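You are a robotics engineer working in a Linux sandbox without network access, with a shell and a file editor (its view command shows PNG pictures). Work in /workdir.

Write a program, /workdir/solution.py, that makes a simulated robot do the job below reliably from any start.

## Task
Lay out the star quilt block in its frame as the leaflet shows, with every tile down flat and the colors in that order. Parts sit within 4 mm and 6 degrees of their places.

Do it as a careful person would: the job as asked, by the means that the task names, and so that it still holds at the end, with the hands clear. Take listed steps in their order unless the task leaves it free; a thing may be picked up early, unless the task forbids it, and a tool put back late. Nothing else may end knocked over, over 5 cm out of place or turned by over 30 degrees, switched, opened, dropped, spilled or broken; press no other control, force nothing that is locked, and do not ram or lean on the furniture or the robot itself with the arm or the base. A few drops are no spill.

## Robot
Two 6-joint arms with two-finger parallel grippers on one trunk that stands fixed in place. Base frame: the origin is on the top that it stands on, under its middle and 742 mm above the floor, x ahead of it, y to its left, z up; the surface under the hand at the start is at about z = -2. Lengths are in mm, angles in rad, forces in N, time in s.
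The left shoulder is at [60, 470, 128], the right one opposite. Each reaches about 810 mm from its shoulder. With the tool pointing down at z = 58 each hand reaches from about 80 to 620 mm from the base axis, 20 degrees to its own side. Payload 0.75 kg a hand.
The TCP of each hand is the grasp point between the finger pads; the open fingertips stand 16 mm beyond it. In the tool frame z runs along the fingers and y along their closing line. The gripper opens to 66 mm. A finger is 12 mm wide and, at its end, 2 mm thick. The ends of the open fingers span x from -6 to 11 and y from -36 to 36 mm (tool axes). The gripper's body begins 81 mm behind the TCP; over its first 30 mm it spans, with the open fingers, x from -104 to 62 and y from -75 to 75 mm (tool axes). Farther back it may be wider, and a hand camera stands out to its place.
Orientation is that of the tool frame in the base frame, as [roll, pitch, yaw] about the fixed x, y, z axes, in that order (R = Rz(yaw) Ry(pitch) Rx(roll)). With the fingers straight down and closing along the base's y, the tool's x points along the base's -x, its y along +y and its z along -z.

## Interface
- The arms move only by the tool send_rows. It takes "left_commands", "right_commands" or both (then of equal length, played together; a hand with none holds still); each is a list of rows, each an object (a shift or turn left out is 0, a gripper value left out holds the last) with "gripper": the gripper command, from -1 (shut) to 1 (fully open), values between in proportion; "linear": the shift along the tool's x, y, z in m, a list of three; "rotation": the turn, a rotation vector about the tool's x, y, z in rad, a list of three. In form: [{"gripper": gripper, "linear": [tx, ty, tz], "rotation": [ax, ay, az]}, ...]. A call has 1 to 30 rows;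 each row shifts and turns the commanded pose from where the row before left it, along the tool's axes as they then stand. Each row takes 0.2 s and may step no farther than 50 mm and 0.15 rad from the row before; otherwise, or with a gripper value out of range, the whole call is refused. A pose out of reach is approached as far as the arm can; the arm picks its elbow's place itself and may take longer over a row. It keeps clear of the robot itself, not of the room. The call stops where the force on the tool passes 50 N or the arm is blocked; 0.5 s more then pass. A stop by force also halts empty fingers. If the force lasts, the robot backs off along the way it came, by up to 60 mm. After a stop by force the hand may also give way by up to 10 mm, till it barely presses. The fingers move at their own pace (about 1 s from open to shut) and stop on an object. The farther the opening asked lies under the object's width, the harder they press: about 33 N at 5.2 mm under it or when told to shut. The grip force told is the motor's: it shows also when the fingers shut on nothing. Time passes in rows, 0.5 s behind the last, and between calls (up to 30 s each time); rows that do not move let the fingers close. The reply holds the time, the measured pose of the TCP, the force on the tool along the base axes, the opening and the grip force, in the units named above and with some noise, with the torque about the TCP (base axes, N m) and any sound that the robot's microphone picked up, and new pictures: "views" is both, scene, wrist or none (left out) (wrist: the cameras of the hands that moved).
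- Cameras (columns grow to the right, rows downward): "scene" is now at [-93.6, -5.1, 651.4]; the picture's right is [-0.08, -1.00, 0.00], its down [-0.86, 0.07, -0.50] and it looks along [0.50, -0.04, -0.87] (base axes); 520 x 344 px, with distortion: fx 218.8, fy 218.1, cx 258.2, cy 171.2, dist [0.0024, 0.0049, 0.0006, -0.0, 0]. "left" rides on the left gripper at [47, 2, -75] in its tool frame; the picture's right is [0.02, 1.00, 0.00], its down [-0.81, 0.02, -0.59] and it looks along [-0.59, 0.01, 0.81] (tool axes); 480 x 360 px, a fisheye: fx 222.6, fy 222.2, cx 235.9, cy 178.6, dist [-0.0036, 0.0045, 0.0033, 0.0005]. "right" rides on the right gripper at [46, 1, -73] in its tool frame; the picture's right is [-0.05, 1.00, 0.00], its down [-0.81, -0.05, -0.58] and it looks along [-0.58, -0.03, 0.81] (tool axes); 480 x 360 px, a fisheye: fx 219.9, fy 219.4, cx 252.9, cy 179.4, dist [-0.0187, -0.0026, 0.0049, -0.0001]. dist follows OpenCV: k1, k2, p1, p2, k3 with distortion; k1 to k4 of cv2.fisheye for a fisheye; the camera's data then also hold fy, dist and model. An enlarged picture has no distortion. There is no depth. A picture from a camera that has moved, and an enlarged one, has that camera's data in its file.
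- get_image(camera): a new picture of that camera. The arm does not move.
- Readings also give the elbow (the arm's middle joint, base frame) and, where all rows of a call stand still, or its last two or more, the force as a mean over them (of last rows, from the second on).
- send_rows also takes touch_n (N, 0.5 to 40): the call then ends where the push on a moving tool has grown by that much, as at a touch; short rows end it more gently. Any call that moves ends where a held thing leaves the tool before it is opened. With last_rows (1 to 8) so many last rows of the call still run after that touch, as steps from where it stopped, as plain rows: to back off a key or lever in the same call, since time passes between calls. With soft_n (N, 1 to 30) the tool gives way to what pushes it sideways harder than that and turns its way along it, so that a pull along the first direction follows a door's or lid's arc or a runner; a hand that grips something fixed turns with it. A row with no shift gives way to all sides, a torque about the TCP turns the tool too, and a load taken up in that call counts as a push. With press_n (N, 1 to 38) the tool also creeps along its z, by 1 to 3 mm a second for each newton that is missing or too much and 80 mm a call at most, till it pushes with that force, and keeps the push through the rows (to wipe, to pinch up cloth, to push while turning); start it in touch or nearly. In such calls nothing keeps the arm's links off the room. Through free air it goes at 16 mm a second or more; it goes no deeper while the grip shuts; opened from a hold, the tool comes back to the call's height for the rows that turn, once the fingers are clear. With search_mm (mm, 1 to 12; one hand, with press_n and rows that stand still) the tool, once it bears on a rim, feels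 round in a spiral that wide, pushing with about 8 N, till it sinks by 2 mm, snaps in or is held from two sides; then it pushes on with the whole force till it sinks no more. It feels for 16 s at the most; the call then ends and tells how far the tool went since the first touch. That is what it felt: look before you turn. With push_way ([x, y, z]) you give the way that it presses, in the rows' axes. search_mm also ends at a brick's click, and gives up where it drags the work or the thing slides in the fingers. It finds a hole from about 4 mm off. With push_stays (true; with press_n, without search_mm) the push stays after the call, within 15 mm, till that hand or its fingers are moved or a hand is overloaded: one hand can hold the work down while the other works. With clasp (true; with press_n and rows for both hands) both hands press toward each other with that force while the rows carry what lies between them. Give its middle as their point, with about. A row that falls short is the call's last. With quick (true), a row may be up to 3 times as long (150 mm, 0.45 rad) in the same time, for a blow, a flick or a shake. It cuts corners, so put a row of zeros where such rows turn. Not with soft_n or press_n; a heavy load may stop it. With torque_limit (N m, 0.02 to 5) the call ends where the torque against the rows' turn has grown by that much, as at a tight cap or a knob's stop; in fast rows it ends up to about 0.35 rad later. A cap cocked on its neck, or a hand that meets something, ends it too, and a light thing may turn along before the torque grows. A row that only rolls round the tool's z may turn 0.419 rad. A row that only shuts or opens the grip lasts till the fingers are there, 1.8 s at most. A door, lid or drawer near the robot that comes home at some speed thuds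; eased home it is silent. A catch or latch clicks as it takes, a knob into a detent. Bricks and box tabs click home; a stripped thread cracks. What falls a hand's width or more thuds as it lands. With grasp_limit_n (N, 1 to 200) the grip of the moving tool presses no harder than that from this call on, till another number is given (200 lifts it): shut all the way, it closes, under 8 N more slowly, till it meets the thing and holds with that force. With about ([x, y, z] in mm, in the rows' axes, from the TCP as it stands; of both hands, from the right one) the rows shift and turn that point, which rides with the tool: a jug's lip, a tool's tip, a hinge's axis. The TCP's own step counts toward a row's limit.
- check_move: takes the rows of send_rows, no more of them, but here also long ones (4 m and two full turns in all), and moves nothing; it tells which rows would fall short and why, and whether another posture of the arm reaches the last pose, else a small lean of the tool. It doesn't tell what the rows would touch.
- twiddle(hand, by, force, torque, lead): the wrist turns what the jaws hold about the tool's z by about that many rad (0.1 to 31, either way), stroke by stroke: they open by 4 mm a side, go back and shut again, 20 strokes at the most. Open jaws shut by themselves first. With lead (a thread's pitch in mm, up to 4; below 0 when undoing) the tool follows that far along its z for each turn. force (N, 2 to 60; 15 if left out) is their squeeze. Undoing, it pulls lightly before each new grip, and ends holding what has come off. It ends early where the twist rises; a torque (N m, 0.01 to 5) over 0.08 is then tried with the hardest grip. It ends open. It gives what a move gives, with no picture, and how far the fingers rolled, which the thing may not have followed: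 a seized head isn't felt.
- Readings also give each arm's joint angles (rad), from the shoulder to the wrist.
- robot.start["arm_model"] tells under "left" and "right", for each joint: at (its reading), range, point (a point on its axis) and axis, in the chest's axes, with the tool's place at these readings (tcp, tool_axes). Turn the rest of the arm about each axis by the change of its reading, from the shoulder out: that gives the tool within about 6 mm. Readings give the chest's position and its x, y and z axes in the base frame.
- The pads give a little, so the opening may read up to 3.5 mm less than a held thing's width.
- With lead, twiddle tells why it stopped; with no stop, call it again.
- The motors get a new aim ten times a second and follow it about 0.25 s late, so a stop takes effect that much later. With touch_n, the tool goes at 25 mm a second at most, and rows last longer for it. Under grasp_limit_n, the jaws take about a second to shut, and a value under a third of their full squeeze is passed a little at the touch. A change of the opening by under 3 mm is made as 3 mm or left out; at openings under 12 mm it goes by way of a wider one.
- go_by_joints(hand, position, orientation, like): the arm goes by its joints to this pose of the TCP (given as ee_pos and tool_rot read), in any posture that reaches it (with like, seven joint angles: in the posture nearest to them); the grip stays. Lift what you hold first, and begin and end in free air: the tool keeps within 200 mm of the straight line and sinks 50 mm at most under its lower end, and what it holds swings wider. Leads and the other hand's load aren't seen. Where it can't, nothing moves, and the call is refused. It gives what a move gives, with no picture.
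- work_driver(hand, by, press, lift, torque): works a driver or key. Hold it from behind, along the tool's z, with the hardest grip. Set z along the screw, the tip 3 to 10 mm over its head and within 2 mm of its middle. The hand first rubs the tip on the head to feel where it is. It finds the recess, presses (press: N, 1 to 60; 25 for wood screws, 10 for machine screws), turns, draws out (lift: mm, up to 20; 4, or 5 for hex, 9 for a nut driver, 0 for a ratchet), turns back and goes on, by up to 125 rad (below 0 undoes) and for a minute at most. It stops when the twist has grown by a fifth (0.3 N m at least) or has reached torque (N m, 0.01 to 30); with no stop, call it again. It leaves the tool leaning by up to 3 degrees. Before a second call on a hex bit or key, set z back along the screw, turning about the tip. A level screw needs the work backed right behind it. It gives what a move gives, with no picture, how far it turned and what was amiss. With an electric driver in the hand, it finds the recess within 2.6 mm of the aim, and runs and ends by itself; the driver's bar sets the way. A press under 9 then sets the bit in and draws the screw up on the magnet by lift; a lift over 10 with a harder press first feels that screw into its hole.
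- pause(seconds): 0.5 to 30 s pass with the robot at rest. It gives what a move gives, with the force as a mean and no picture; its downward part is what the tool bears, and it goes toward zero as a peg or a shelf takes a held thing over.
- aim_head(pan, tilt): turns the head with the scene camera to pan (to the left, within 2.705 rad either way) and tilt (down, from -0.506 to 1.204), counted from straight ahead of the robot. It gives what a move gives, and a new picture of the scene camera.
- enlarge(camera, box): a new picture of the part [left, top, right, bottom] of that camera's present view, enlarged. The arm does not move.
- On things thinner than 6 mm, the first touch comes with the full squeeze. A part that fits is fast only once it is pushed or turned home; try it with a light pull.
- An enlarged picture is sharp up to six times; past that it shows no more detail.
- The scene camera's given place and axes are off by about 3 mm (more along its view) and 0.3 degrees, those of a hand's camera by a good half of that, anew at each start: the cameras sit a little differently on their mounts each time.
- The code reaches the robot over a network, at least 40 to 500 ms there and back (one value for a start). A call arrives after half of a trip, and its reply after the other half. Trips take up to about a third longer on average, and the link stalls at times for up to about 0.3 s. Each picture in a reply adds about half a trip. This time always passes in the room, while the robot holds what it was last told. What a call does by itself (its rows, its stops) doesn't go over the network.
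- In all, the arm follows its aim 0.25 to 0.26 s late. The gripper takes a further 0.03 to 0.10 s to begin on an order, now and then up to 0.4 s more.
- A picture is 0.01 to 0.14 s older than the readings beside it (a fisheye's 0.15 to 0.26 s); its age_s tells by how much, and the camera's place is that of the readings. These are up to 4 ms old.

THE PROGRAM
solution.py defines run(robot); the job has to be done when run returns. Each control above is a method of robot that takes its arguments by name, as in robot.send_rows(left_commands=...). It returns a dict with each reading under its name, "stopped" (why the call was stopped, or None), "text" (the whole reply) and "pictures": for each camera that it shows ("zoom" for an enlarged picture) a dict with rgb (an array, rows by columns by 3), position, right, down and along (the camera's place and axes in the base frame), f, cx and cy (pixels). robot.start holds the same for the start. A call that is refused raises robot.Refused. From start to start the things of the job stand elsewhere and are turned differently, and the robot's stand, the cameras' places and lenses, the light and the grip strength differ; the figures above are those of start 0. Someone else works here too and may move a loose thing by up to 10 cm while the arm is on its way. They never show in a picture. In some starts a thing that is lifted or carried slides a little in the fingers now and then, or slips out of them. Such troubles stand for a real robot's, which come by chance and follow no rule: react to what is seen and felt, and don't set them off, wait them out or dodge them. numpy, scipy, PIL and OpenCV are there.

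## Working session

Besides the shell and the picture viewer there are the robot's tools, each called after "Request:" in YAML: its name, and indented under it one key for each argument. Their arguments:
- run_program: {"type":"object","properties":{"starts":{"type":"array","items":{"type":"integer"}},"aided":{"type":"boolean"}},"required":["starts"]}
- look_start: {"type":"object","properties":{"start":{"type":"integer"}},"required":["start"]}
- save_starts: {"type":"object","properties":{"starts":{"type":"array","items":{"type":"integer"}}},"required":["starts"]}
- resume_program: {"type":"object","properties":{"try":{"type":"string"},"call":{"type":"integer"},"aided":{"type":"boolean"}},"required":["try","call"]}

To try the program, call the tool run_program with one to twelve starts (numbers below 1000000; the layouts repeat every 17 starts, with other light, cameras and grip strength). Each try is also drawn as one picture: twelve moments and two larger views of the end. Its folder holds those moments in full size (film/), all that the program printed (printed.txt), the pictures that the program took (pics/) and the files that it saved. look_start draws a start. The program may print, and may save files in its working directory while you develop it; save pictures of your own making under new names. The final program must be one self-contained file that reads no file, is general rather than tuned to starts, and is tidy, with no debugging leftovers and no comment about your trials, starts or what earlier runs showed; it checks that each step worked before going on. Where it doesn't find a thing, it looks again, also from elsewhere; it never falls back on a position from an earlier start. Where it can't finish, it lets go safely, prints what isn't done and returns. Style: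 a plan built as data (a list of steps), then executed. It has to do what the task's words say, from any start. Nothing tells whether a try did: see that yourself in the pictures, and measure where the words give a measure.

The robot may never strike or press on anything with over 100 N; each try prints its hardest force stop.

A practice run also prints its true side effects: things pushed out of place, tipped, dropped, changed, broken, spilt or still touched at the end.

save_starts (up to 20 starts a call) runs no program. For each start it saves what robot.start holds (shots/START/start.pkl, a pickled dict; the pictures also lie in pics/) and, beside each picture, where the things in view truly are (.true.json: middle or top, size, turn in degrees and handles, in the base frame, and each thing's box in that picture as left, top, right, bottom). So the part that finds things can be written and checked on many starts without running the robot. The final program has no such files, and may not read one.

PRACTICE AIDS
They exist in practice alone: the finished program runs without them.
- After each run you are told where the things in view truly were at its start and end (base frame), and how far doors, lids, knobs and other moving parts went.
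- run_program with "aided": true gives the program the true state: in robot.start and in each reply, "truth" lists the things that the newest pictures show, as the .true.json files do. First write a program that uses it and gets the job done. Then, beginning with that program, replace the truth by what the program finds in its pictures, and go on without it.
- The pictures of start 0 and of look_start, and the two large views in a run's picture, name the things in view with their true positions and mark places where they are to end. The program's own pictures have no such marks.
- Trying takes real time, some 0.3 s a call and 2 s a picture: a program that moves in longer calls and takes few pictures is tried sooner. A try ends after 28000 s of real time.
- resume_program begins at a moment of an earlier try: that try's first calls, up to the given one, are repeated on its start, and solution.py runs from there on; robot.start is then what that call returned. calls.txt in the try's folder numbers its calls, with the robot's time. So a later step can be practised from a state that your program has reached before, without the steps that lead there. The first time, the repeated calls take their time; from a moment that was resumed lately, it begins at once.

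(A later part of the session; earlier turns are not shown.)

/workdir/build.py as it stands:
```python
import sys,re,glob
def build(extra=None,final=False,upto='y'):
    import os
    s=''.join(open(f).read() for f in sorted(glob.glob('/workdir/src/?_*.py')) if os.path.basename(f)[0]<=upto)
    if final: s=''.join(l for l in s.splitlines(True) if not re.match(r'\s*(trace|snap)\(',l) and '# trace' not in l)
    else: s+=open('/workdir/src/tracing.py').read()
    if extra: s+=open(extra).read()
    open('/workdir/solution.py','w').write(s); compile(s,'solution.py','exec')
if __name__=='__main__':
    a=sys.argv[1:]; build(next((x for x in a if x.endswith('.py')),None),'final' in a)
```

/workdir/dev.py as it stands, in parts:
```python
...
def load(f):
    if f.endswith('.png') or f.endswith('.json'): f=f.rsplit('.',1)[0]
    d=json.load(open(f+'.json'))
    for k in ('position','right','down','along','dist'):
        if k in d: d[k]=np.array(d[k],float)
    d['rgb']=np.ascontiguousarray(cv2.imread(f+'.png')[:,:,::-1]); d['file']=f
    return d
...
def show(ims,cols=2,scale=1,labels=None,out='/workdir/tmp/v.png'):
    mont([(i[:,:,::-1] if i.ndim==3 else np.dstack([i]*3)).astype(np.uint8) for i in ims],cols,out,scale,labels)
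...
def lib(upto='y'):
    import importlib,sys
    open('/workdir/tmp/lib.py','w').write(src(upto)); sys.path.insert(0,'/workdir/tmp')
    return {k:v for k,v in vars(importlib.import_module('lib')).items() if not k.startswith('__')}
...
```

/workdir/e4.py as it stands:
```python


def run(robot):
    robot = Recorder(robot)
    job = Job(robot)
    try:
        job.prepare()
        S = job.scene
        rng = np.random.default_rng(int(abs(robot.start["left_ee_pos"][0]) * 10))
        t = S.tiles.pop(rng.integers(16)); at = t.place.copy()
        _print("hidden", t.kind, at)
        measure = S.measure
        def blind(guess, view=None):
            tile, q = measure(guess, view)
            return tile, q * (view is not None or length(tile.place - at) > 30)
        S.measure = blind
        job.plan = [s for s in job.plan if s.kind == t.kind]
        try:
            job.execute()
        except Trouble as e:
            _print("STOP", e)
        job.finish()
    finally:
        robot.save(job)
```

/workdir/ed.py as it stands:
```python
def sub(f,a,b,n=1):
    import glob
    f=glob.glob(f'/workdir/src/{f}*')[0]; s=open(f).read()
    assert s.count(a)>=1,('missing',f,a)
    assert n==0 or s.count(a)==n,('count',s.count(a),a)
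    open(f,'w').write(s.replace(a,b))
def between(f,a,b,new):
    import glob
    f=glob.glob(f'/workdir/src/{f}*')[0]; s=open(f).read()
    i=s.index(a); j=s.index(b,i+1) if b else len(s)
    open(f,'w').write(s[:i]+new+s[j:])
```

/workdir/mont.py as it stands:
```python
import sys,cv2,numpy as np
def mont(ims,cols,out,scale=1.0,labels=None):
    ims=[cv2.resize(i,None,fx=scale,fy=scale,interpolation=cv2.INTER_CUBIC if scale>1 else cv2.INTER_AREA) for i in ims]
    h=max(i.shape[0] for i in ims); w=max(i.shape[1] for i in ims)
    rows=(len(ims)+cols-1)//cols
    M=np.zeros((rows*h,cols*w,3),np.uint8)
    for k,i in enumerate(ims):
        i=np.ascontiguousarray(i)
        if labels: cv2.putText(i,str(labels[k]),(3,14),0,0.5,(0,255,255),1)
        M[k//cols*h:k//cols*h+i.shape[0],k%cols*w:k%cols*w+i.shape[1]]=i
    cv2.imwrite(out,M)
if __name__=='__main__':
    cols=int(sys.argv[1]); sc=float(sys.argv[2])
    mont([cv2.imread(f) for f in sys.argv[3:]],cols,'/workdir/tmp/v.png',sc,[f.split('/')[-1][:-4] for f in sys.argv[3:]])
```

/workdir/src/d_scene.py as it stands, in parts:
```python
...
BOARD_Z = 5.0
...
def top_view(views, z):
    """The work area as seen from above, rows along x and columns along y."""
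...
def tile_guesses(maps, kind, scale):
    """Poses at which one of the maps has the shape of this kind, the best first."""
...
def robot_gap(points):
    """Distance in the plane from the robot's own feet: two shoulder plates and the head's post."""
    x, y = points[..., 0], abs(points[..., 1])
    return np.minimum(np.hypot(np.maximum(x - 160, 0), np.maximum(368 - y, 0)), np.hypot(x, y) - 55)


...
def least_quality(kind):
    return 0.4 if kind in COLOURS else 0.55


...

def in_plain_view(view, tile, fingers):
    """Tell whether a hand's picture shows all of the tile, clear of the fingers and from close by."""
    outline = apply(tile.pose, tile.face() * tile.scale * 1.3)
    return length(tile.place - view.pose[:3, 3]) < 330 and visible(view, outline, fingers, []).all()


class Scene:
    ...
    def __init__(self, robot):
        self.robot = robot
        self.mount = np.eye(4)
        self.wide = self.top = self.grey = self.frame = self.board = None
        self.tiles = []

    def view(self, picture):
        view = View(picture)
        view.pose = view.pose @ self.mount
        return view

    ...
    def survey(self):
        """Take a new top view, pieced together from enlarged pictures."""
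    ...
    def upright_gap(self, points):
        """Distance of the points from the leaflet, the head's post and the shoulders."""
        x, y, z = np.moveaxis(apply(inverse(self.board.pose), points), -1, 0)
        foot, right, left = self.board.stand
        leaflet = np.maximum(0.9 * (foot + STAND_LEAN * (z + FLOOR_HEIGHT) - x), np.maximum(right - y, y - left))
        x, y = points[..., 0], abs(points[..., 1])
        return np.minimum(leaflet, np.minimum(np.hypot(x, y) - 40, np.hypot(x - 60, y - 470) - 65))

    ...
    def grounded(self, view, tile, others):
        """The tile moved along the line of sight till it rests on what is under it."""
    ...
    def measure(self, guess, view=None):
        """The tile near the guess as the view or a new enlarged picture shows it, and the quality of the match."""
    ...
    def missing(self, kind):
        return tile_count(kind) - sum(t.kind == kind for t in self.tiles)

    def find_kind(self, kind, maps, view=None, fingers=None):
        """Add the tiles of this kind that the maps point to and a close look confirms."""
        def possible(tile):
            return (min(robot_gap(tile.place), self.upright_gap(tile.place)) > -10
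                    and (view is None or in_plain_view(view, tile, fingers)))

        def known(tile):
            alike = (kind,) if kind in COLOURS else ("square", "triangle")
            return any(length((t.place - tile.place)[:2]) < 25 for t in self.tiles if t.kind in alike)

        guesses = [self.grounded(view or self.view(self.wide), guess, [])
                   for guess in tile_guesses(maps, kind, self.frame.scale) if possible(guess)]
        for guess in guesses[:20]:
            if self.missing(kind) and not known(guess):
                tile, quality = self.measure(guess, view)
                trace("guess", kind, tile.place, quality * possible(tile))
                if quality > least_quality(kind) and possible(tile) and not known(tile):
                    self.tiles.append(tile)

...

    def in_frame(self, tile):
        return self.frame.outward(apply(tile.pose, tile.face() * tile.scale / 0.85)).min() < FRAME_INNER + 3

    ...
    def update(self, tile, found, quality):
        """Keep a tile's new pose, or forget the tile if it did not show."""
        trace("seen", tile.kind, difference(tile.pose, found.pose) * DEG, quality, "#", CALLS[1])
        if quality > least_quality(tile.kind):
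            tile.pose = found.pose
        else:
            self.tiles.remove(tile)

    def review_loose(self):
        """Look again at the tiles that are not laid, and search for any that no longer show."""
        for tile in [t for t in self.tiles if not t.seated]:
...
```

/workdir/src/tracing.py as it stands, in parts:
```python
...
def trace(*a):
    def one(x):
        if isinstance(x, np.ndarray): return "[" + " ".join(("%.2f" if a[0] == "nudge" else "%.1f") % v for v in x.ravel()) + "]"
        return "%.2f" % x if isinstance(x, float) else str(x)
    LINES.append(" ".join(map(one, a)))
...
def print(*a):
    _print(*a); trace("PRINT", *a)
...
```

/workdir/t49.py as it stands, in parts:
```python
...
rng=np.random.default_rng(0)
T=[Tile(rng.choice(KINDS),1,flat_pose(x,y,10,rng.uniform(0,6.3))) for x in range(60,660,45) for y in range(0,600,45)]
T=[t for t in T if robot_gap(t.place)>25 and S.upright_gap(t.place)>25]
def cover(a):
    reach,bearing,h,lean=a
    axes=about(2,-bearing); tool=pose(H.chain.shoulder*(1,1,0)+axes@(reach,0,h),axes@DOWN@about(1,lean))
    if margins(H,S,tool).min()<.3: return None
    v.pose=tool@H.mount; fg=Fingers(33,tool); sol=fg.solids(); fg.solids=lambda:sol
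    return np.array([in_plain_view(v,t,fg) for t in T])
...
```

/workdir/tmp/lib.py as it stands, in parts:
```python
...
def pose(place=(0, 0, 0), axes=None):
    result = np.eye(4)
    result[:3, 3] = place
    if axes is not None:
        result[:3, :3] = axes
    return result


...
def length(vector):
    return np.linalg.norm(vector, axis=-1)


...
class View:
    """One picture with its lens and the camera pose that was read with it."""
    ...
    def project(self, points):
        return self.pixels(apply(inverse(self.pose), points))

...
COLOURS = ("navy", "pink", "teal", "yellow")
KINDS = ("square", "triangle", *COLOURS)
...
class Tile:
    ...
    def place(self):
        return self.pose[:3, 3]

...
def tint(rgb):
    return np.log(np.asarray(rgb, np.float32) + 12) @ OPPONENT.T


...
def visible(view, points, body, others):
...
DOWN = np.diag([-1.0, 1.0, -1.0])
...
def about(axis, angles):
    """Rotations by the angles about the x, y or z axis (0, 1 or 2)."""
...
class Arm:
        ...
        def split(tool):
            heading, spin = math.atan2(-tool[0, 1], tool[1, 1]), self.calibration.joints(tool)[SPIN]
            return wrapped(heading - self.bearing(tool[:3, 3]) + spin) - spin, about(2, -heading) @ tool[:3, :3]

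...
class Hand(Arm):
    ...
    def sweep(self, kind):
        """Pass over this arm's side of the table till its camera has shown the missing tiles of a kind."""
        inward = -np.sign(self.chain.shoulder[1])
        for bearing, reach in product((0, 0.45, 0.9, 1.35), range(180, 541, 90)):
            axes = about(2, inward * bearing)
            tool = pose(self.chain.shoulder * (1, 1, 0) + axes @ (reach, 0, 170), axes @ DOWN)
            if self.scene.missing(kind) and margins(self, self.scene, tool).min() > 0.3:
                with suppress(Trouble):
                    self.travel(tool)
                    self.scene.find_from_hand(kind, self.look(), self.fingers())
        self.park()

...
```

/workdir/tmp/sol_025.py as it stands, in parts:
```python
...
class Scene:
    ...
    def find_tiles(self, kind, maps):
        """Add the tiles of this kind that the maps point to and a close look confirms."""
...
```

View /workdir/tmp/v.png

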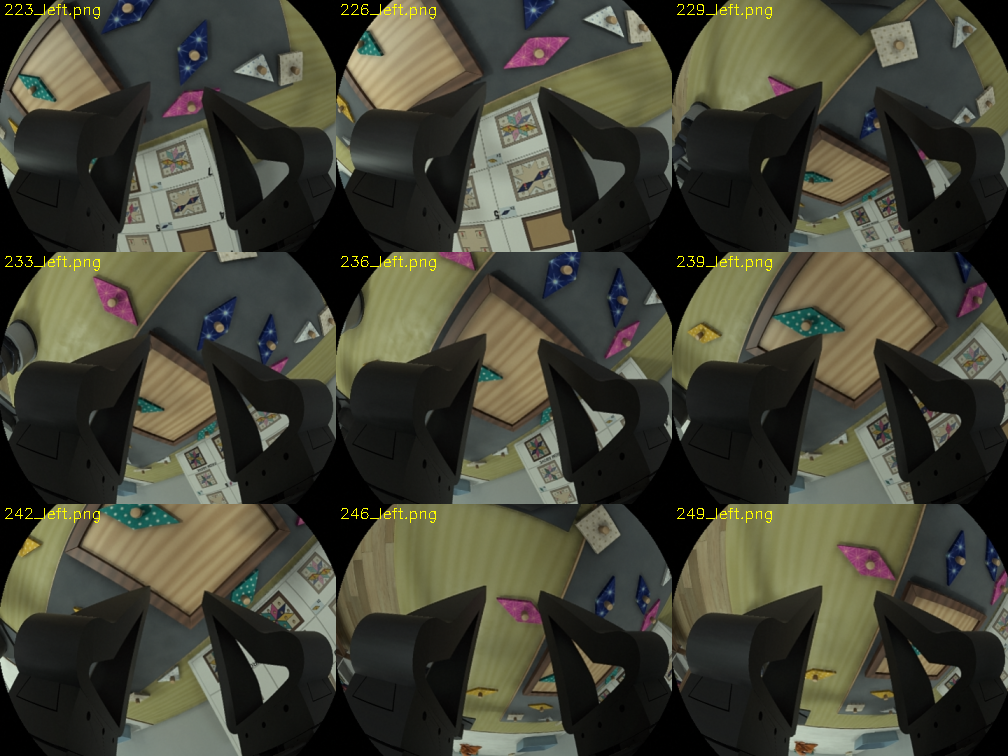

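```bash
cd /workdir && export OMP_NUM_THREADS=1 && sed -i '/^def tot/,$d' t49.py && sed -i 's/range(60,660,45) for y in range(0,600,45)/range(60,640,35) for y in range(0,560,35)/' t49.py && cat >> t49.py <<'E'
def tot(k):
    rs,bs,h,(m,d)=k; c=[cover((r,b,h,(m-r)/d)) for r in rs for b in bs]; g=np.any([x for x in c if x is not None],0)
    return k,sum(x is not None for x in c),g.mean().round(2),[t.place[:2].astype(int).tolist() for t,x in zip(T,g) if not x][:10]
K=list(product([range(180,581,80),range(160,561,80),range(180,601,70)],[(0,.45,.9,1.35),(0,.4,.8,1.2)],(150,170),((300,1000),(330,700))))
for r in sorted(map(tot,K),key=lambda r:-r[2])[:6]: print(*r)
E
python3 t49.py
```

```text
(range(180, 601, 70), (0, 0.45, 0.9, 1.35), 170, (300, 1000)) 27 1.0 []
(range(180, 601, 70), (0, 0.4, 0.8, 1.2), 170, (300, 1000)) 26 1.0 []
(range(180, 601, 70), (0, 0.4, 0.8, 1.2), 170, (330, 700)) 27 1.0 []
(range(180, 601, 70), (0, 0.45, 0.9, 1.35), 170, (330, 700)) 27 0.99 [[130, 35], [480, 35]]
(range(180, 581, 80), (0, 0.45, 0.9, 1.35), 170, (300, 1000)) 23 0.97 [[60, 70], [130, 0], [410, 0], [445, 70], [445, 420], [515, 0], [620, 455]]
(range(180, 581, 80), (0, 0.4, 0.8, 1.2), 170, (300, 1000)) 23 0.97 [[60, 140], [165, 0], [165, 105], [270, 140], [305, 35], [445, 420], [445, 455]]
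```

```bash
cd /workdir && export OMP_NUM_THREADS=1 && python3 - <<'E'
from ed import *
sub('h_','''product((0, 0.45, 0.9, 1.35), range(180, 541, 90)):
            axes = about(2, inward * bearing)
            tool = pose(self.chain.shoulder * (1, 1, 0) + axes @ (reach, 0, 170), axes @ DOWN)
''','''product((0, 0.4, 0.8, 1.2), range(180, 601, 70)):
            axes, lean = about(2, inward * bearing), about(1, (300 - reach) / 1000)
            tool = pose(self.chain.shoulder * (1, 1, 0) + axes @ (reach, 0, 170), axes @ DOWN @ lean)
''')
E
sed -i 's/t = S.tiles.pop(rng.integers(16)); at/k = rng.integers(16); k = k % 8 if S.tiles[k].kind != "teal" else k; t = S.tiles.pop(k); at/' e4.py
python3 build.py e4.py; python3 t41.py 2>&1 | cut -c1-90 | awk '{print $1,$2,$4}' | tr '\n' ';'
```

```text
210 npty [];212 npty [];231 npty [];203 npty [];209 npty [];249 npty [];238 npty [];104 npty [];204 npty [];216 npty [];218 npty [];221 npty [];0 npty [];1 npty [];2 npty [];3 npty [];4 npty [];5 npty [];6 npty [];7 npty [];8 npty [];9 npty [];10 npty [];11 npty [];
```

Request:
run_program:
  starts: [218,209,212,231,247,104]
  aided: true

```text
start 218: the program ran to its end; ended at 592 s after 346 calls; force stops 0; side effects: none; picture: runs/029_start218/film.png
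truly, at the start (base frame, mm): diamond tile middle [390.0, 342.0, 17.0], turned 143.0 degrees; diamond tile middle [155.0, 204.0, 7.0], turned 169.0 degrees; diamond tile middle [499.0, -103.0, 17.0], turned -169.0 degrees; diamond tile middle [139.0, -97.0, 7.0], turned -152.0 degrees; diamond tile middle [295.0, 284.0, 17.0], turned -75.0 degrees; diamond tile middle [470.0, 314.0, 17.0], turned 100.0 degrees; diamond tile middle [522.0, 89.0, 17.0], turned -65.0 degrees; diamond tile middle [369.0, -135.0, 17.0], turned 177.0 degrees; triangle tile middle [257.0, 523.0, 14.0], turned 84.0 degrees; triangle tile middle [437.0, 446.0, 17.0], turned 64.0 degrees; triangle tile middle [470.0, -255.0, 17.0], turned -3.0 degrees; triangle tile middle [601.0, -159.0, 7.0], turned -84.0 degrees; square tile middle [209.0, 395.0, 17.0], turned -114.0 degrees; square tile middle [456.0, 521.0, 17.0], turned 1.0 degrees; square tile middle [311.0, -251.0, 17.0], turned 12.0 degrees; square tile middle [596.0, -314.0, 15.0], turned -179.0 degrees
truly, at the end (base frame, mm): diamond tile middle [390.0, 342.0, 17.0], turned 143.0 degrees; diamond tile middle [155.0, 204.0, 7.0], turned 169.0 degrees; diamond tile middle [314.0, 64.0, 27.0], turned -151.0 degrees; diamond tile middle [139.0, -97.0, 7.0], turned -152.0 degrees; diamond tile middle [295.0, 284.0, 17.0], turned -75.0 degrees; diamond tile middle [470.0, 314.0, 17.0], turned 100.0 degrees; diamond tile middle [522.0, 89.0, 17.0], turned -65.0 degrees; diamond tile middle [369.0, -135.0, 17.0], turned 177.0 degrees; triangle tile middle [257.0, 523.0, 14.0], turned 84.0 degrees; triangle tile middle [437.0, 446.0, 17.0], turned 64.0 degrees; triangle tile middle [470.0, -255.0, 17.0], turned -3.0 degrees;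 triangle tile middle [601.0, -159.0, 7.0], turned -84.0 degrees; square tile middle [209.0, 395.0, 17.0], turned -114.0 degrees; square tile middle [456.0, 521.0, 17.0], turned 1.0 degrees; square tile middle [311.0, -251.0, 17.0], turned 12.0 degrees; square tile middle [596.0, -314.0, 15.0], turned -179.0 degrees
hidden teal [529.5  88.5  12.4]
STOP a teal tile is nowhere to be seen
Not done: 1 of the teal tiles not in place.
real 598 s, cpu 89 s, {'===': 1, 'RETRY': 0, 'nudge': 10, 'STOP': 0}

start 209: the program ran to its end; ended at 741 s after 413 calls; force stops 0; side effects: none; picture: runs/029_start209/film.png
truly, at the start (base frame, mm): diamond tile middle [391.0, -312.0, 13.0], turned -135.0 degrees; diamond tile middle [212.0, 329.0, 4.0], turned -101.0 degrees; diamond tile middle [523.0, -112.0, 13.0], turned 85.0 degrees; diamond tile middle [104.0, -203.0, 4.0], turned 166.0 degrees; diamond tile middle [501.0, 42.0, 13.0], turned 103.0 degrees; diamond tile middle [425.0, 72.0, 13.0], turned 92.0 degrees; diamond tile middle [305.0, -355.0, 13.0], turned -110.0 degrees; diamond tile middle [313.0, 99.0, 13.0], turned -115.0 degrees; triangle tile middle [392.0, 273.0, 13.0], turned 94.0 degrees; triangle tile middle [472.0, 306.0, 6.0], turned 79.0 degrees; triangle tile middle [291.0, -498.0, 13.0], turned 71.0 degrees; triangle tile middle [369.0, -479.0, 13.0], turned 86.0 degrees; square tile middle [288.0, 221.0, 13.0], turned 111.0 degrees; square tile middle [521.0, 200.0, 13.0], turned 77.0 degrees; square tile middle [156.0, -105.0, 4.0], turned 161.0 degrees; square tile middle [467.0, -517.0, 13.0], turned 72.0 degrees
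truly, at the end (base frame, mm): diamond tile middle [391.0, -312.0, 13.0], turned -135.0 degrees; diamond tile middle [212.0, 329.0, 4.0], turned -101.0 degrees; diamond tile middle [523.0, -112.0, 13.0], turned 85.0 degrees; diamond tile middle [104.0, -203.0, 4.0], turned 166.0 degrees; diamond tile middle [501.0, 42.0, 13.0], turned 103.0 degrees; diamond tile middle [425.0, 72.0, 13.0], turned 92.0 degrees; diamond tile middle [305.0, -355.0, 13.0], turned -110.0 degrees; diamond tile middle [313.0, 99.0, 13.0], turned -115.0 degrees; triangle tile middle [443.0, -133.0, 24.0], turned 82.0 degrees; triangle tile middle [371.0, -39.0, 24.0], turned 172.0 degrees; triangle tile middle [349.0, -206.0, 24.0], turned -8.0 degrees; triangle tile middle [277.0, -110.0, 24.0], turned -98.0 degrees; square tile middle [288.0, 221.0, 13.0], turned 111.0 degrees; square tile middle [521.0, 200.0, 13.0], turned 77.0 degrees; square tile middle [156.0, -105.0, 4.0], turned 161.0 degrees; square tile middle [467.0, -517.0, 13.0], turned 72.0 degrees
hidden triangle [386.6 273.1  12.2]
The block is laid.
real 1053 s, cpu 241 s, {'===': 5, 'RETRY': 0, 'nudge': 53, 'STOP': 0}

start 212: the program ran to its end; ended at 3527 s after 2405 calls; force stops 0; side effects: none; picture: runs/029_start212/film.png
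truly, at the start (base frame, mm): diamond tile middle [407.0, -156.0, 17.0], turned -83.0 degrees; diamond tile middle [302.0, 344.0, 17.0], turned -48.0 degrees; diamond tile middle [482.0, -182.0, 17.0], turned 116.0 degrees; diamond tile middle [110.0, -140.0, 8.0], turned 140.0 degrees; diamond tile middle [550.0, 94.0, 17.0], turned 88.0 degrees; diamond tile middle [389.0, 257.0, 17.0], turned 102.0 degrees; diamond tile middle [331.0, -165.0, 17.0], turned 117.0 degrees; diamond tile middle [476.0, 256.0, 17.0], turned 96.0 degrees; triangle tile middle [412.0, 426.0, 17.0], turned 48.0 degrees; triangle tile middle [502.0, 472.0, 11.0], turned 68.0 degrees; triangle tile middle [325.0, -290.0, 17.0], turned -80.0 degrees; triangle tile middle [385.0, -295.0, 17.0], turned 80.0 degrees; square tile middle [339.0, 458.0, 17.0], turned -161.0 degrees; square tile middle [630.0, 469.0, 8.0], turned -100.0 degrees; square tile middle [180.0, -366.0, 8.0], turned 143.0 degrees; square tile middle [467.0, -351.0, 17.0], turned 177.0 degrees
truly, at the end (base frame, mm): diamond tile middle [407.0, -156.0, 17.0], turned -83.0 degrees; diamond tile middle [302.0, 344.0, 17.0], turned -48.0 degrees; diamond tile middle [482.0, -182.0, 17.0], turned 116.0 degrees; diamond tile middle [110.0, -140.0, 8.0], turned 140.0 degrees; diamond tile middle [550.0, 94.0, 17.0], turned 88.0 degrees; diamond tile middle [389.0, 257.0, 17.0], turned 102.0 degrees; diamond tile middle [331.0, -165.0, 17.0], turned 117.0 degrees; diamond tile middle [476.0, 256.0, 17.0], turned 96.0 degrees; triangle tile middle [298.0, 68.0, 28.0], turned -98.0 degrees; triangle tile middle [397.0, 143.0, 28.0], turned 172.0 degrees; triangle tile middle [325.0, -290.0, 17.0], turned -80.0 degrees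; triangle tile middle [373.0, -31.0, 28.0], turned -8.0 degrees; square tile middle [339.0, 458.0, 17.0], turned -161.0 degrees; square tile middle [632.0, 470.0, 8.0], turned -100.0 degrees; square tile middle [180.0, -366.0, 8.0], turned 143.0 degrees; square tile middle [467.0, -351.0, 17.0], turned 177.0 degrees
not where it was seen.
Looking again, as the triangle tile is not where it was seen.
Looking again, as the triangle tile is not where it was seen.
Looking again, as the triangle tile is not where it was seen.
Looking again, as the triangle tile is not where it was seen.
Looking again, as the triangle tile is not where it was seen.
Looking again, as the triangle tile is not where it was seen.
Looking again, as the triangle tile is not where it was seen.
Looking again, as the triangle tile is not where it was seen.
Looking again, as the triangle tile is not where it was seen.
Looking again, as the triangle tile is not where it was seen.
Looking again, as the triangle tile is not where it was seen.
Looking again, as the triangle tile is not where it was seen.
Looking again, as the triangle tile is not where it was seen.
Looking again, as the triangle tile is not where it was seen.
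Looking again, as the triangle tile is not where it was seen.
Looking again, as the triangle tile is not where it was seen.
Looking again, as the triangle tile is not where it was seen.
Looking again, as the triangle tile is not where it was seen.
Looking again, as the triangle tile is not where it was seen.
Looking again, as the triangle tile is not where it was seen.
Looking again, as the triangle tile is not where it was seen.
Looking again, as the triangle tile is not where it was seen.
Looking again, as the triangle tile is not where it was seen.
Looking again, as the triangle tile is not where it was seen.
Looking again, as the triangle tile is not where it was seen.
Looking again, as the triangle tile is not where it was seen.
Looking again, as the triangle tile is not where it was seen.
Looking again, as the triangle tile is not where it was seen.
Looking again, as the triangle tile is not where it was seen.
Looking again, as the triangle tile is not where it was seen.
Looking again, as the triangle tile is not where it was seen.
Looking again, as the triangle tile is not where it was seen.
Looking again, as the triangle tile is not where it was seen.
Looking again, as the triangle tile is not where it was seen.
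Looking again, as the triangle tile is not where it was seen.
Looking again, as the triangle tile is not where it was seen.
Looking again, as the triangle tile is not where it was seen.
Looking again, as the triangle tile is not where it was seen.
Not done: 1 of the triangle tiles not in place.
real 4732 s, cpu 1394 s, {'===': 48, 'RETRY': 0, 'nudge': 29, 'STOP': 0}

start 231: the program ran to its end; ended at 842 s after 523 calls; force stops 0; side effects: none; picture: runs/029_start231/film.png
truly, at the start (base frame, mm): diamond tile middle [343.0, -267.0, 12.0], turned -68.0 degrees; diamond tile middle [140.0, 137.0, 2.0], turned -140.0 degrees; diamond tile middle [380.0, 267.0, 12.0], turned 117.0 degrees; diamond tile middle [444.0, -118.0, 12.0], turned 90.0 degrees; diamond tile middle [309.0, 252.0, 12.0], turned 105.0 degrees; diamond tile middle [468.0, 278.0, 12.0], turned -119.0 degrees; diamond tile middle [389.0, -153.0, 12.0], turned 84.0 degrees; diamond tile middle [518.0, -115.0, 12.0], turned -24.0 degrees; triangle tile middle [298.0, 389.0, 12.0], turned -60.0 degrees; triangle tile middle [355.0, 421.0, 12.0], turned -62.0 degrees; triangle tile middle [402.0, -251.0, 12.0], turned 112.0 degrees; triangle tile middle [473.0, -359.0, 2.0], turned -12.0 degrees; square tile middle [107.0, 269.0, 2.0], turned 170.0 degrees; square tile middle [429.0, 475.0, 12.0], turned -21.0 degrees; square tile middle [340.0, -387.0, 2.0], turned 78.0 degrees; square tile middle [620.0, -324.0, 2.0], turned -151.0 degrees
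truly, at the end (base frame, mm): diamond tile middle [343.0, -267.0, 12.0], turned -68.0 degrees; diamond tile middle [140.0, 137.0, 2.0], turned -140.0 degrees; diamond tile middle [380.0, 267.0, 12.0], turned 117.0 degrees; diamond tile middle [444.0, -118.0, 12.0], turned 90.0 degrees; diamond tile middle [309.0, 252.0, 12.0], turned 105.0 degrees; diamond tile middle [468.0, 278.0, 12.0], turned -119.0 degrees; diamond tile middle [389.0, -153.0, 12.0], turned 84.0 degrees; diamond tile middle [518.0, -115.0, 12.0], turned -24.0 degrees; triangle tile middle [350.0, 145.0, 22.0], turned -170.0 degrees; triangle tile middle [355.0, 421.0, 12.0], turned -62.0 degrees; triangle tile middle [375.0, -10.0, 22.0], turned 9.0 degrees; triangle tile middle [285.0, 55.0, 22.0], turned -81.0 degrees; square tile middle [107.0, 269.0, 2.0], turned 170.0 degrees; square tile middle [429.0, 475.0, 12.0], turned -21.0 degrees; square tile middle [340.0, -387.0, 2.0], turned 78.0 degrees; square tile middle [620.0, -324.0, 2.0], turned -151.0 degrees
hidden triangle [352.5 415.1  11.8]
Looking again, as the triangle tile is not where it was seen.
Looking again, as no grip on the triangle tile is in reach.
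Looking again, as no grip on the triangle tile is in reach.
Looking again, as no grip on the triangle tile is in reach.
Looking again, as no grip on the triangle tile is in reach.
Looking again, as no grip on the triangle tile is in reach.
Looking again, as no grip on the triangle tile is in reach.
Looking again, as no grip on the triangle tile is in reach.
Looking again, as no grip on the triangle tile is in reach.
STOP neither hand can bring the triangle tile to its place
Not done: 1 of the triangle tiles not in place.
real 1291 s, cpu 355 s, {'===': 13, 'RETRY': 0, 'nudge': 29, 'STOP': 0}

start 247: the program ran to its end; ended at 729 s after 396 calls; force stops 0; side effects: none; picture: runs/029_start247/film.png
truly, at the start (base frame, mm): diamond tile middle [373.0, -238.0, 20.0], turned 58.0 degrees; diamond tile middle [298.0, -259.0, 20.0], turned -47.0 degrees; diamond tile middle [195.0, 341.0, 20.0], turned -69.0 degrees; diamond tile middle [127.0, -141.0, 11.0], turned 81.0 degrees; diamond tile middle [438.0, 182.0, 20.0], turned -38.0 degrees; diamond tile middle [460.0, -246.0, 20.0], turned -46.0 degrees; diamond tile middle [303.0, 205.0, 20.0], turned 125.0 degrees; diamond tile middle [362.0, 186.0, 20.0], turned -99.0 degrees; triangle tile middle [342.0, 328.0, 20.0], turned -31.0 degrees; triangle tile middle [391.0, 427.0, 11.0], turned 35.0 degrees; triangle tile middle [522.0, -445.0, 17.0], turned 48.0 degrees; triangle tile middle [296.0, -482.0, 11.0], turned -157.0 degrees; square tile middle [156.0, 236.0, 15.0], turned -177.0 degrees; square tile middle [516.0, 404.0, 15.0], turned -46.0 degrees; square tile middle [207.0, -469.0, 16.0], turned -173.0 degrees; square tile middle [404.0, -373.0, 20.0], turned -53.0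 degrees
truly, at the end (base frame, mm): diamond tile middle [373.0, -238.0, 20.0], turned 58.0 degrees; diamond tile middle [298.0, -259.0, 20.0], turned -47.0 degrees; diamond tile middle [195.0, 341.0, 20.0], turned -69.0 degrees; diamond tile middle [127.0, -141.0, 11.0], turned 81.0 degrees; diamond tile middle [438.0, 182.0, 20.0], turned -38.0 degrees; diamond tile middle [460.0, -246.0, 20.0], turned -46.0 degrees; diamond tile middle [303.0, 205.0, 20.0], turned 125.0 degrees; diamond tile middle [362.0, 186.0, 20.0], turned -99.0 degrees; triangle tile middle [342.0, 328.0, 20.0], turned -31.0 degrees; triangle tile middle [391.0, 427.0, 11.0], turned 35.0 degrees; triangle tile middle [522.0, -445.0, 17.0], turned 48.0 degrees; triangle tile middle [296.0, -482.0, 11.0], turned -157.0 degrees; square tile middle [393.0, 42.0, 30.0], turned 2.0 degrees; square tile middle [256.0, 38.0, 30.0], turned 92.0 degrees; square tile middle [260.0, -99.0, 30.0], turned -178.0 degrees; square tile middle [397.0, -94.0, 30.0], turned -179.0 degrees
hidden square [157.4 234.6   7.7]
The block is laid.
real 931 s, cpu 170 s, {'===': 4, 'RETRY': 0, 'nudge': 38, 'STOP': 0}

start 104: the program ran to its end; ended at 687 s after 458 calls; force stops 0; side effects: none; picture: runs/029_start104/film.png
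truly, at the start (base frame, mm): diamond tile middle [537.0, -279.0, 15.0], turned -81.0 degrees; diamond tile middle [133.0, 181.0, 5.0], turned 69.0 degrees; diamond tile middle [455.0, -274.0, 15.0], turned -86.0 degrees; diamond tile middle [253.0, -273.0, 11.0], turned -101.0 degrees; diamond tile middle [342.0, 153.0, 15.0], turned 28.0 degrees; diamond tile middle [494.0, 179.0, 15.0], turned -105.0 degrees; diamond tile middle [332.0, -320.0, 15.0], turned 97.0 degrees; diamond tile middle [430.0, 140.0, 15.0], turned -71.0 degrees; triangle tile middle [357.0, 290.0, 15.0], turned -180.0 degrees; triangle tile middle [309.0, 386.0, 5.0], turned 10.0 degrees; triangle tile middle [403.0, -430.0, 15.0], turned -38.0 degrees; triangle tile middle [544.0, -503.0, 8.0], turned 145.0 degrees; square tile middle [145.0, 296.0, 5.0], turned -100.0 degrees; square tile middle [445.0, 244.0, 15.0], turned -25.0 degrees; square tile middle [319.0, -507.0, 11.0], turned 88.0 degrees; square tile middle [534.0, -408.0, 15.0], turned 72.0 degrees
truly, at the end (base frame, mm): diamond tile middle [537.0, -279.0, 15.0], turned -81.0 degrees; diamond tile middle [133.0, 181.0, 5.0], turned 69.0 degrees; diamond tile middle [455.0, -274.0, 15.0], turned -86.0 degrees; diamond tile middle [252.0, -273.0, 11.0], turned -101.0 degrees; diamond tile middle [342.0, 153.0, 15.0], turned 28.0 degrees; diamond tile middle [494.0, 179.0, 15.0], turned -105.0 degrees; diamond tile middle [332.0, -320.0, 15.0], turned 97.0 degrees; diamond tile middle [430.0, 140.0, 15.0], turned -71.0 degrees; triangle tile middle [357.0, 290.0, 15.0], turned -180.0 degrees; triangle tile middle [309.0, 386.0, 5.0], turned 10.0 degrees; triangle tile middle [403.0, -430.0, 15.0], turned -38.0 degrees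; triangle tile middle [544.0, -503.0, 8.0], turned 145.0 degrees; square tile middle [310.0, 1.0, 25.0], turned 4.0 degrees; square tile middle [453.0, 13.0, 25.0], turned 4.0 degrees; square tile middle [320.0, -141.0, 25.0], turned 4.0 degrees; square tile middle [463.0, -130.0, 25.0], turned 94.0 degrees
hidden square [ 529.6 -409.9   12.0]
The block is laid.
real 960 s, cpu 202 s, {'===': 4, 'RETRY': 0, 'nudge': 29, 'STOP': 0}
```

```bash
cd /workdir && export OMP_NUM_THREADS=1; for s in 212 231 209; do echo $s; awk '/^calibration/{c++} c>=2' runs/029_start$s/trace.txt | grep -E '^(guess|===|PRINT|sight|seen)' | awk '(!/^guess/ || $NF>0.5) && (!/^seen/ || $(NF-2)<0.56)' | cut -c1-100 | head -30; done; echo 218; grep -E '^guess teal' runs/029_start218/trace.txt | tail -8
```

```text
212
=== MOVE triangle left [511.8 468.7 8.0] [402.6 147.3] 0.63 call 86
sight [2.1 -0.5 -0.9 -0.6 0.2 -0.2] 0.96 # 50
sight [0.1 0.3 -0.1 -0.3 0.0 -0.1] 0.97 # 51
=== MOVE triangle left [419.9 422.6 12.7] [296.1 68.2] 0.63 call 141
sight [1.5 -0.2 0.1 -1.1 -0.7 0.1] 0.95 # 75
sight [-0.2 -0.2 -0.5 -0.0 0.0 0.1] 0.96 # 76
=== MOVE triangle right [389.0 -299.0 12.7] [375.2 -38.4] 0.71 call 194
sight [3.3 -1.5 0.3 -0.1 0.1 1.2] 0.15 # 100
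PRINT Looking again, as the triangle tile is not where it was seen.
guess triangle [591.2 32.0 26.9] 0.53
=== MOVE triangle right [414.0 -281.9 12.7] [375.2 -38.4] 1.04 call 253
sight [0.8 -1.7 0.4 -0.3 0.1 -0.1] 0.98 # 153
sight [0.1 -0.2 -0.6 0.1 -0.0 -0.1] 0.98 # 154
guess triangle [613.6 450.8 10.9] 0.67
=== MOVE triangle left [613.6 450.8 10.9] [481.7 40.7] 0.99 call 329
sight [-5.1 -5.6 -0.7 0.3 0.7 1.9] 0.26 # 189
PRINT Looking again, as the triangle tile is not where it was seen.
seen triangle [3.2 15.3 7.5 19.8 20.7 -106.8] 0.43 # 202
guess triangle [613.3 450.9 10.9] 0.64
=== MOVE triangle left [613.3 450.9 10.9] [481.7 40.7] 0.99 call 409
sight [1.8 -12.5 -1.8 0.6 0.2 1.7] 0.22 # 250
PRINT Looking again, as the triangle tile is not where it was seen.
seen triangle [2.0 -17.6 -0.8 1.2 -1.6 40.3] 0.38 # 263
guess triangle [596.1 442.4 19.4] 0.60
=== MOVE triangle left [596.1 442.4 19.4] [481.7 40.7] 1.81 call 494
sight [0.1 1.0 -0.8 0.4 -0.2 0.9] 0.16 # 316
PRINT Looking again, as the triangle tile is not where it was seen.
seen triangle [34.9 12.0 6.1 13.8 -20.3 -53.5] 0.37 # 329
guess triangle [612.2 453.9 8.6] 0.55
=== MOVE triangle left [612.2 453.9 8.6] [481.7 40.7] 0.96 call 545
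231
=== MOVE triangle left [295.8 383.8 11.8] [348.8 147.5] 0.61 call 87
sight [-5.8 5.6 -0.0 0.0 0.0 -0.8] 0.04 # 50
PRINT Looking again, as the triangle tile is not where it was seen.
seen triangle [1.1 64.9 0.0 0.0 0.0 -2.1] 0.00 # 55
guess triangle [221.5 390.7 11.8] 0.87
=== MOVE triangle left [221.5 390.7 11.8] [348.8 147.5] 0.67 call 160
sight [-0.7 -0.4 1.0 -0.2 -0.2 0.2] 0.89 # 117
sight [0.3 0.1 -0.1 -0.1 0.1 -0.0] 0.87 # 118
=== MOVE triangle right [405.0 -249.8 11.8] [375.7 -15.8] 0.77 call 220
sight [0.6 -1.0 1.5 0.3 0.1 -0.1] 0.92 # 149
sight [-0.0 -0.1 -0.6 -0.0 0.0 -0.1] 0.88 # 150
=== MOVE triangle right [470.5 -362.6 2.3] [280.6 52.3] 0.78 call 283
sight [1.3 1.2 -0.4 -0.3 0.3 -0.1] 0.92 # 179
sight [-0.1 -0.2 0.1 -0.0 0.1 -0.1] 0.77 # 180
guess triangle [582.3 -26.8 11.4] 0.59
=== MOVE triangle left [582.3 -26.8 11.4] [443.9 79.3] 30002.10 call 391
PRINT Looking again, as no grip on the triangle tile is in reach.
=== MOVE triangle right [575.0 -27.3 18.7] [130.0 -105.0] 20338.17 call 407
PRINT Looking again, as no grip on the triangle tile is in reach.
=== MOVE triangle right [574.8 -27.3 18.7] [130.0 -105.0] 20380.44 call 423
PRINT Looking again, as no grip on the triangle tile is in reach.
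=== MOVE triangle right [574.8 -27.2 18.8] [130.0 -105.0] 20317.28 call 439
PRINT Looking again, as no grip on the triangle tile is in reach.
=== MOVE triangle right [574.8 -27.2 18.7] [130.0 -105.0] 20342.86 call 455
PRINT Looking again, as no grip on the triangle tile is in reach.
=== MOVE triangle right [575.0 -27.2 18.7] [130.0 -105.0] 20334.09 call 471
PRINT Looking again, as no grip on the triangle tile is in reach.
=== MOVE triangle right [575.3 -27.2 18.4] [130.0 -105.0] 20349.84 call 487
PRINT Looking again, as no grip on the triangle tile is in reach.
=== MOVE triangle right [574.8 -27.3 18.7] [130.0 -105.0] 20358.91 call 503
209
=== MOVE triangle right [368.2 -463.9 12.2] [266.9 -103.4] 0.63 call 87
sight [-0.1 -1.3 1.0 -0.8 0.1 -0.0] 0.89 # 50
sight [-0.2 0.0 -0.5 0.1 -0.1 -0.0] 0.87 # 51
=== MOVE triangle right [290.9 -483.9 12.2] [341.9 -201.5] 0.66 call 154
sight [-0.4 -0.4 -0.3 -0.8 -0.8 0.1] 0.88 # 76
sight [-0.1 0.1 -0.2 0.1 0.0 -0.1] 0.86 # 77
=== MOVE triangle left [465.4 303.7 6.3] [365.0 -28.5] 0.85 call 208
sight [1.0 0.8 -2.6 0.4 0.7 0.2] 0.97 # 100
sight [0.2 -0.4 0.1 -0.0 -0.1 -0.3] 0.96 # 101
guess triangle [387.2 271.8 12.2] 0.87
=== MOVE triangle left [387.2 271.8 12.2] [175.0 30.0] 5.54 call 336
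sight [1.3 0.1 -0.1 0.4 0.3 -0.2] 0.84 # 183
sight [-0.3 -0.3 -0.1 -0.1 0.2 0.2] 0.81 # 184
=== MOVE triangle right [174.5 30.3 2.7] [439.9 -126.5] 0.85 call 372
sight [-0.1 -0.0 -1.0 0.2 -0.4 -0.1] 0.88 # 200
sight [-0.1 0.2 0.1 -0.1 0.1 0.0] 0.85 # 201
PRINT The block is laid.
218
guess teal [530.0 87.4 12.4] 0.00
guess teal [530.0 87.4 12.4] 0.00
guess teal [528.6 89.2 12.4] 0.00
guess teal [528.6 89.2 12.4] 0.00
guess teal [529.4 88.6 12.4] 0.00
guess teal [529.5 88.6 12.4] 0.00
guess teal [529.5 88.6 12.4] 0.00
guess teal [529.5 88.6 12.4] 0.00
```

```bash
cd /workdir && export OMP_NUM_THREADS=1 && python3 - <<'E'
from ed import *
between('d_','    def find_kind(self','    def in_frame','''    def find_tiles(self, kinds, top, view=None, fingers=None):
        """Add the missing tiles that the top view points to and a close look confirms.

        Doubtful matches come last, and not where a hand has gone in vain twice.
        """
        def possible(tile):
            return (robot_gap(tile.place) > -10 and self.upright_gap(tile.place) > 3
                    and (view is None or in_plain_view(view, tile, fingers)))

        def wanted(tile):
            return self.missing(tile.kind) and not count_near(tile, self.tiles, 25)

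        doubtful = []
        for mapper, kind in product((print_maps, colour_maps), kinds):
            if not self.missing(kind):
                continue
            guesses = filter(possible, tile_guesses(mapper(tint(top) - self.grey, kind), kind, self.frame.scale))
            guesses = [self.grounded(view or self.view(self.wide), guess, []) for guess in guesses]
            for guess in filter(wanted, guesses[:20]):
                tile, quality = self.measure(guess, view)
                trace("guess", kind, tile.place, quality * possible(tile))
                if quality > least_quality(kind) and possible(tile) and wanted(tile):
                    if quality > least_quality(kind) + 0.15:
                        self.tiles.append(tile)
                    else:
                        doubtful.append((tile, quality))
        for tile, _ in sorted(doubtful, key=lambda match: -match[1]):
            if wanted(tile) and count_near(tile, self.lost, 50) < 2:
                self.tiles.append(tile)

    def find_missing(self):
        """Search with the head camera for the tiles that are not in the map."""
        if any(map(self.missing, KINDS)):
            self.survey()
            self.find_tiles(KINDS, self.top)

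    def find_from_hand(self, kind, view, fingers):
        """Search a hand's picture for tiles of this kind, with its colours matched to those of the head camera."""
        top = top_view([view], BOARD_Z)
        shared = np.minimum(top, self.top).min(-1) > 50
        if shared.any():
            gain = np.median(self.top[shared] / top[shared], 0)
            view.rgb = np.float32(view.rgb * gain)
            self.find_tiles([kind], top * gain, view, fingers)

''')
sub('d_','def in_plain_view','''def count_near(tile, tiles, distance):
    """How many of the tiles have this one's colour and lie within the distance of it."""
    alike = (tile.kind,) if tile.kind in COLOURS else ("square", "triangle")
    return sum(length((t.place - tile.place)[:2]) < distance for t in tiles if t.kind in alike)


def in_plain_view''')
sub('d_','        self.tiles = []\n','        self.tiles, self.lost = [], []\n')
sub('d_','''            self.tiles.remove(tile)
''','''            self.tiles.remove(tile)
            if tile.failures:
                self.lost.append(tile)
''')
E
python3 - <<'E'
import sys; sys.path.insert(0,'/workdir')
from dev import *
globals().update(lib())
fs=sorted(glob.glob('runs/029_start218/pics/*_left.png')+glob.glob('runs/029_start218/pics/*_right.png'),key=lambda p:int(os.path.basename(p).split('_')[0]))
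P=[(View(load(f)).project(np.array([522.,89,15])),f) for f in fs]
P=sorted([p for p in P if 20<p[0][0]<460],key=lambda p:p[0][1])[:3]
print(len(fs),P); show([load(f)['rgb'] for _,f in P],3,.8)
E
```

```text
74 [(array([ 237.13, -109.14]), 'runs/029_start218/pics/118_right.png'), (array([ 235.06, -101.85]), 'runs/029_start218/pics/128_right.png'), (array([237.11, -84.61]), 'runs/029_start218/pics/115_right.png')]
```

View /workdir/tmp/v.png

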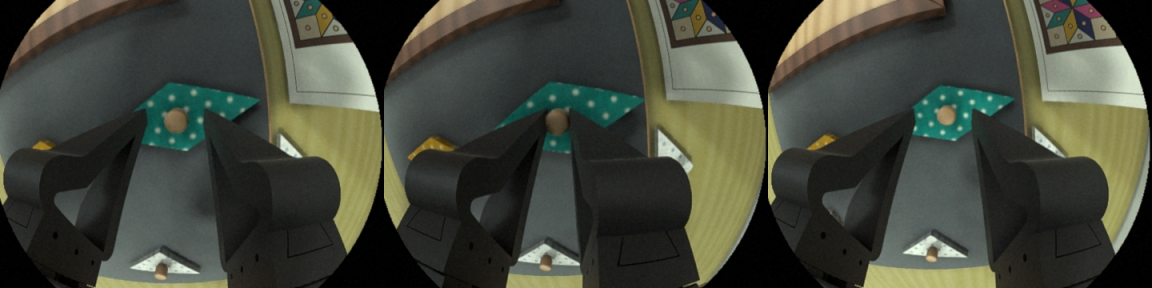

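```bash
cd /workdir && export OMP_NUM_THREADS=1 && python3 - <<'E'
import sys; sys.path.insert(0,'/workdir')
from dev import *
globals().update(lib())
fs=sorted(glob.glob('runs/029_start218/pics/*_left.png')+glob.glob('runs/029_start218/pics/*_right.png'),key=lambda p:int(os.path.basename(p).split('_')[0]))[20:]
P=[(View(load(f)).project(np.array([522.,89,15])),f) for f in fs]
P=sorted([p for p in P if 40<p[0][0]<440 and p[0][1]>0],key=lambda p:p[0][1])[:3]
print(len(fs),P); show([load(f)['rgb'] for _,f in P],3,.8)
E
```

```text
54 [(array([323.92,  51.08]), 'runs/029_start218/pics/257_left.png'), (array([302.83, 117.72]), 'runs/029_start218/pics/254_left.png'), (array([ 74.23, 136.04]), 'runs/029_start218/pics/372_right.png')]
```

View /workdir/tmp/v.png

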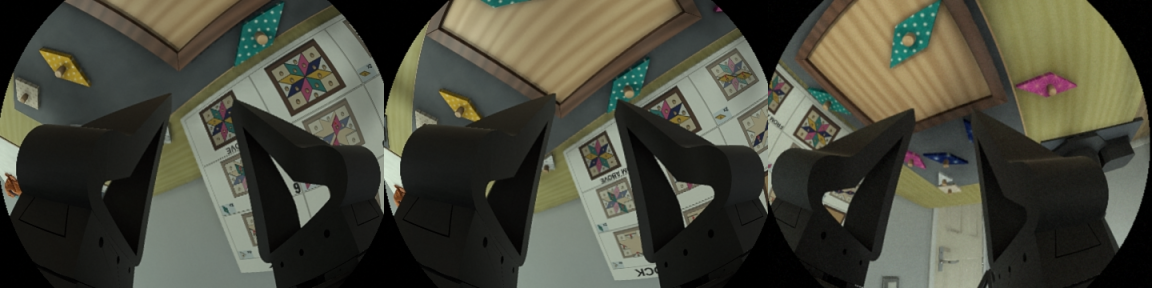

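```bash
cd /workdir && export OMP_NUM_THREADS=1 && python3 - <<'E'
from ed import *
sub('d_','''shows all of the tile, clear''','''shows nearly all of the tile, clear''')
sub('d_','visible(view, outline, fingers, []).all()','visible(view, outline, fingers, []).mean() > 0.88')
E
sed -i 's/^def run(robot):/MOST_MOVES = 10\ndef run(robot):/' e4.py; python3 build.py e4.py; python3 t48.py '027_*' | grep -v missed | cut -c1-220; python3 t41.py 2>&1 | awk '{print $1,$2,$4,$NF}' | tr '\n' ';'
```

```text
runs/027_start231 found 6 true [0.77 0.83 0.83 0.86 0.86 0.86 0.89 0.91 0.92] 
 false [0.   0.   0.   0.05 0.14 0.36 0.39 0.48] 
 wrong [] 
runs/027_start218 found 5 true [0.   0.   0.61 0.82 0.84 0.85 0.87 0.89 0.9 ] 
 false [0. 0. 0. 0. 0. 0. 0. 0.] 
 wrong [] 
210 npty [] 11s;212 npty [] 11s;231 npty [] 13s;203 npty [] 14s;209 npty [] 12s;249 npty [] 13s;238 npty [] 13s;104 npty [] 11s;204 npty [] 12s;216 npty [] 26s;218 npty [] 32s;221 npty [] 11s;0 npty [] 14s;1 npty [] 10s;2 npty [] 12s;3 npty [] 30s;4 npty [] 9s;5 npty [] 10s;6 npty [] 10s;7 npty [] 15s;8 npty [] 11s;9 npty [] 45s;10 npty [] 12s;11 npty [] 8s;
```

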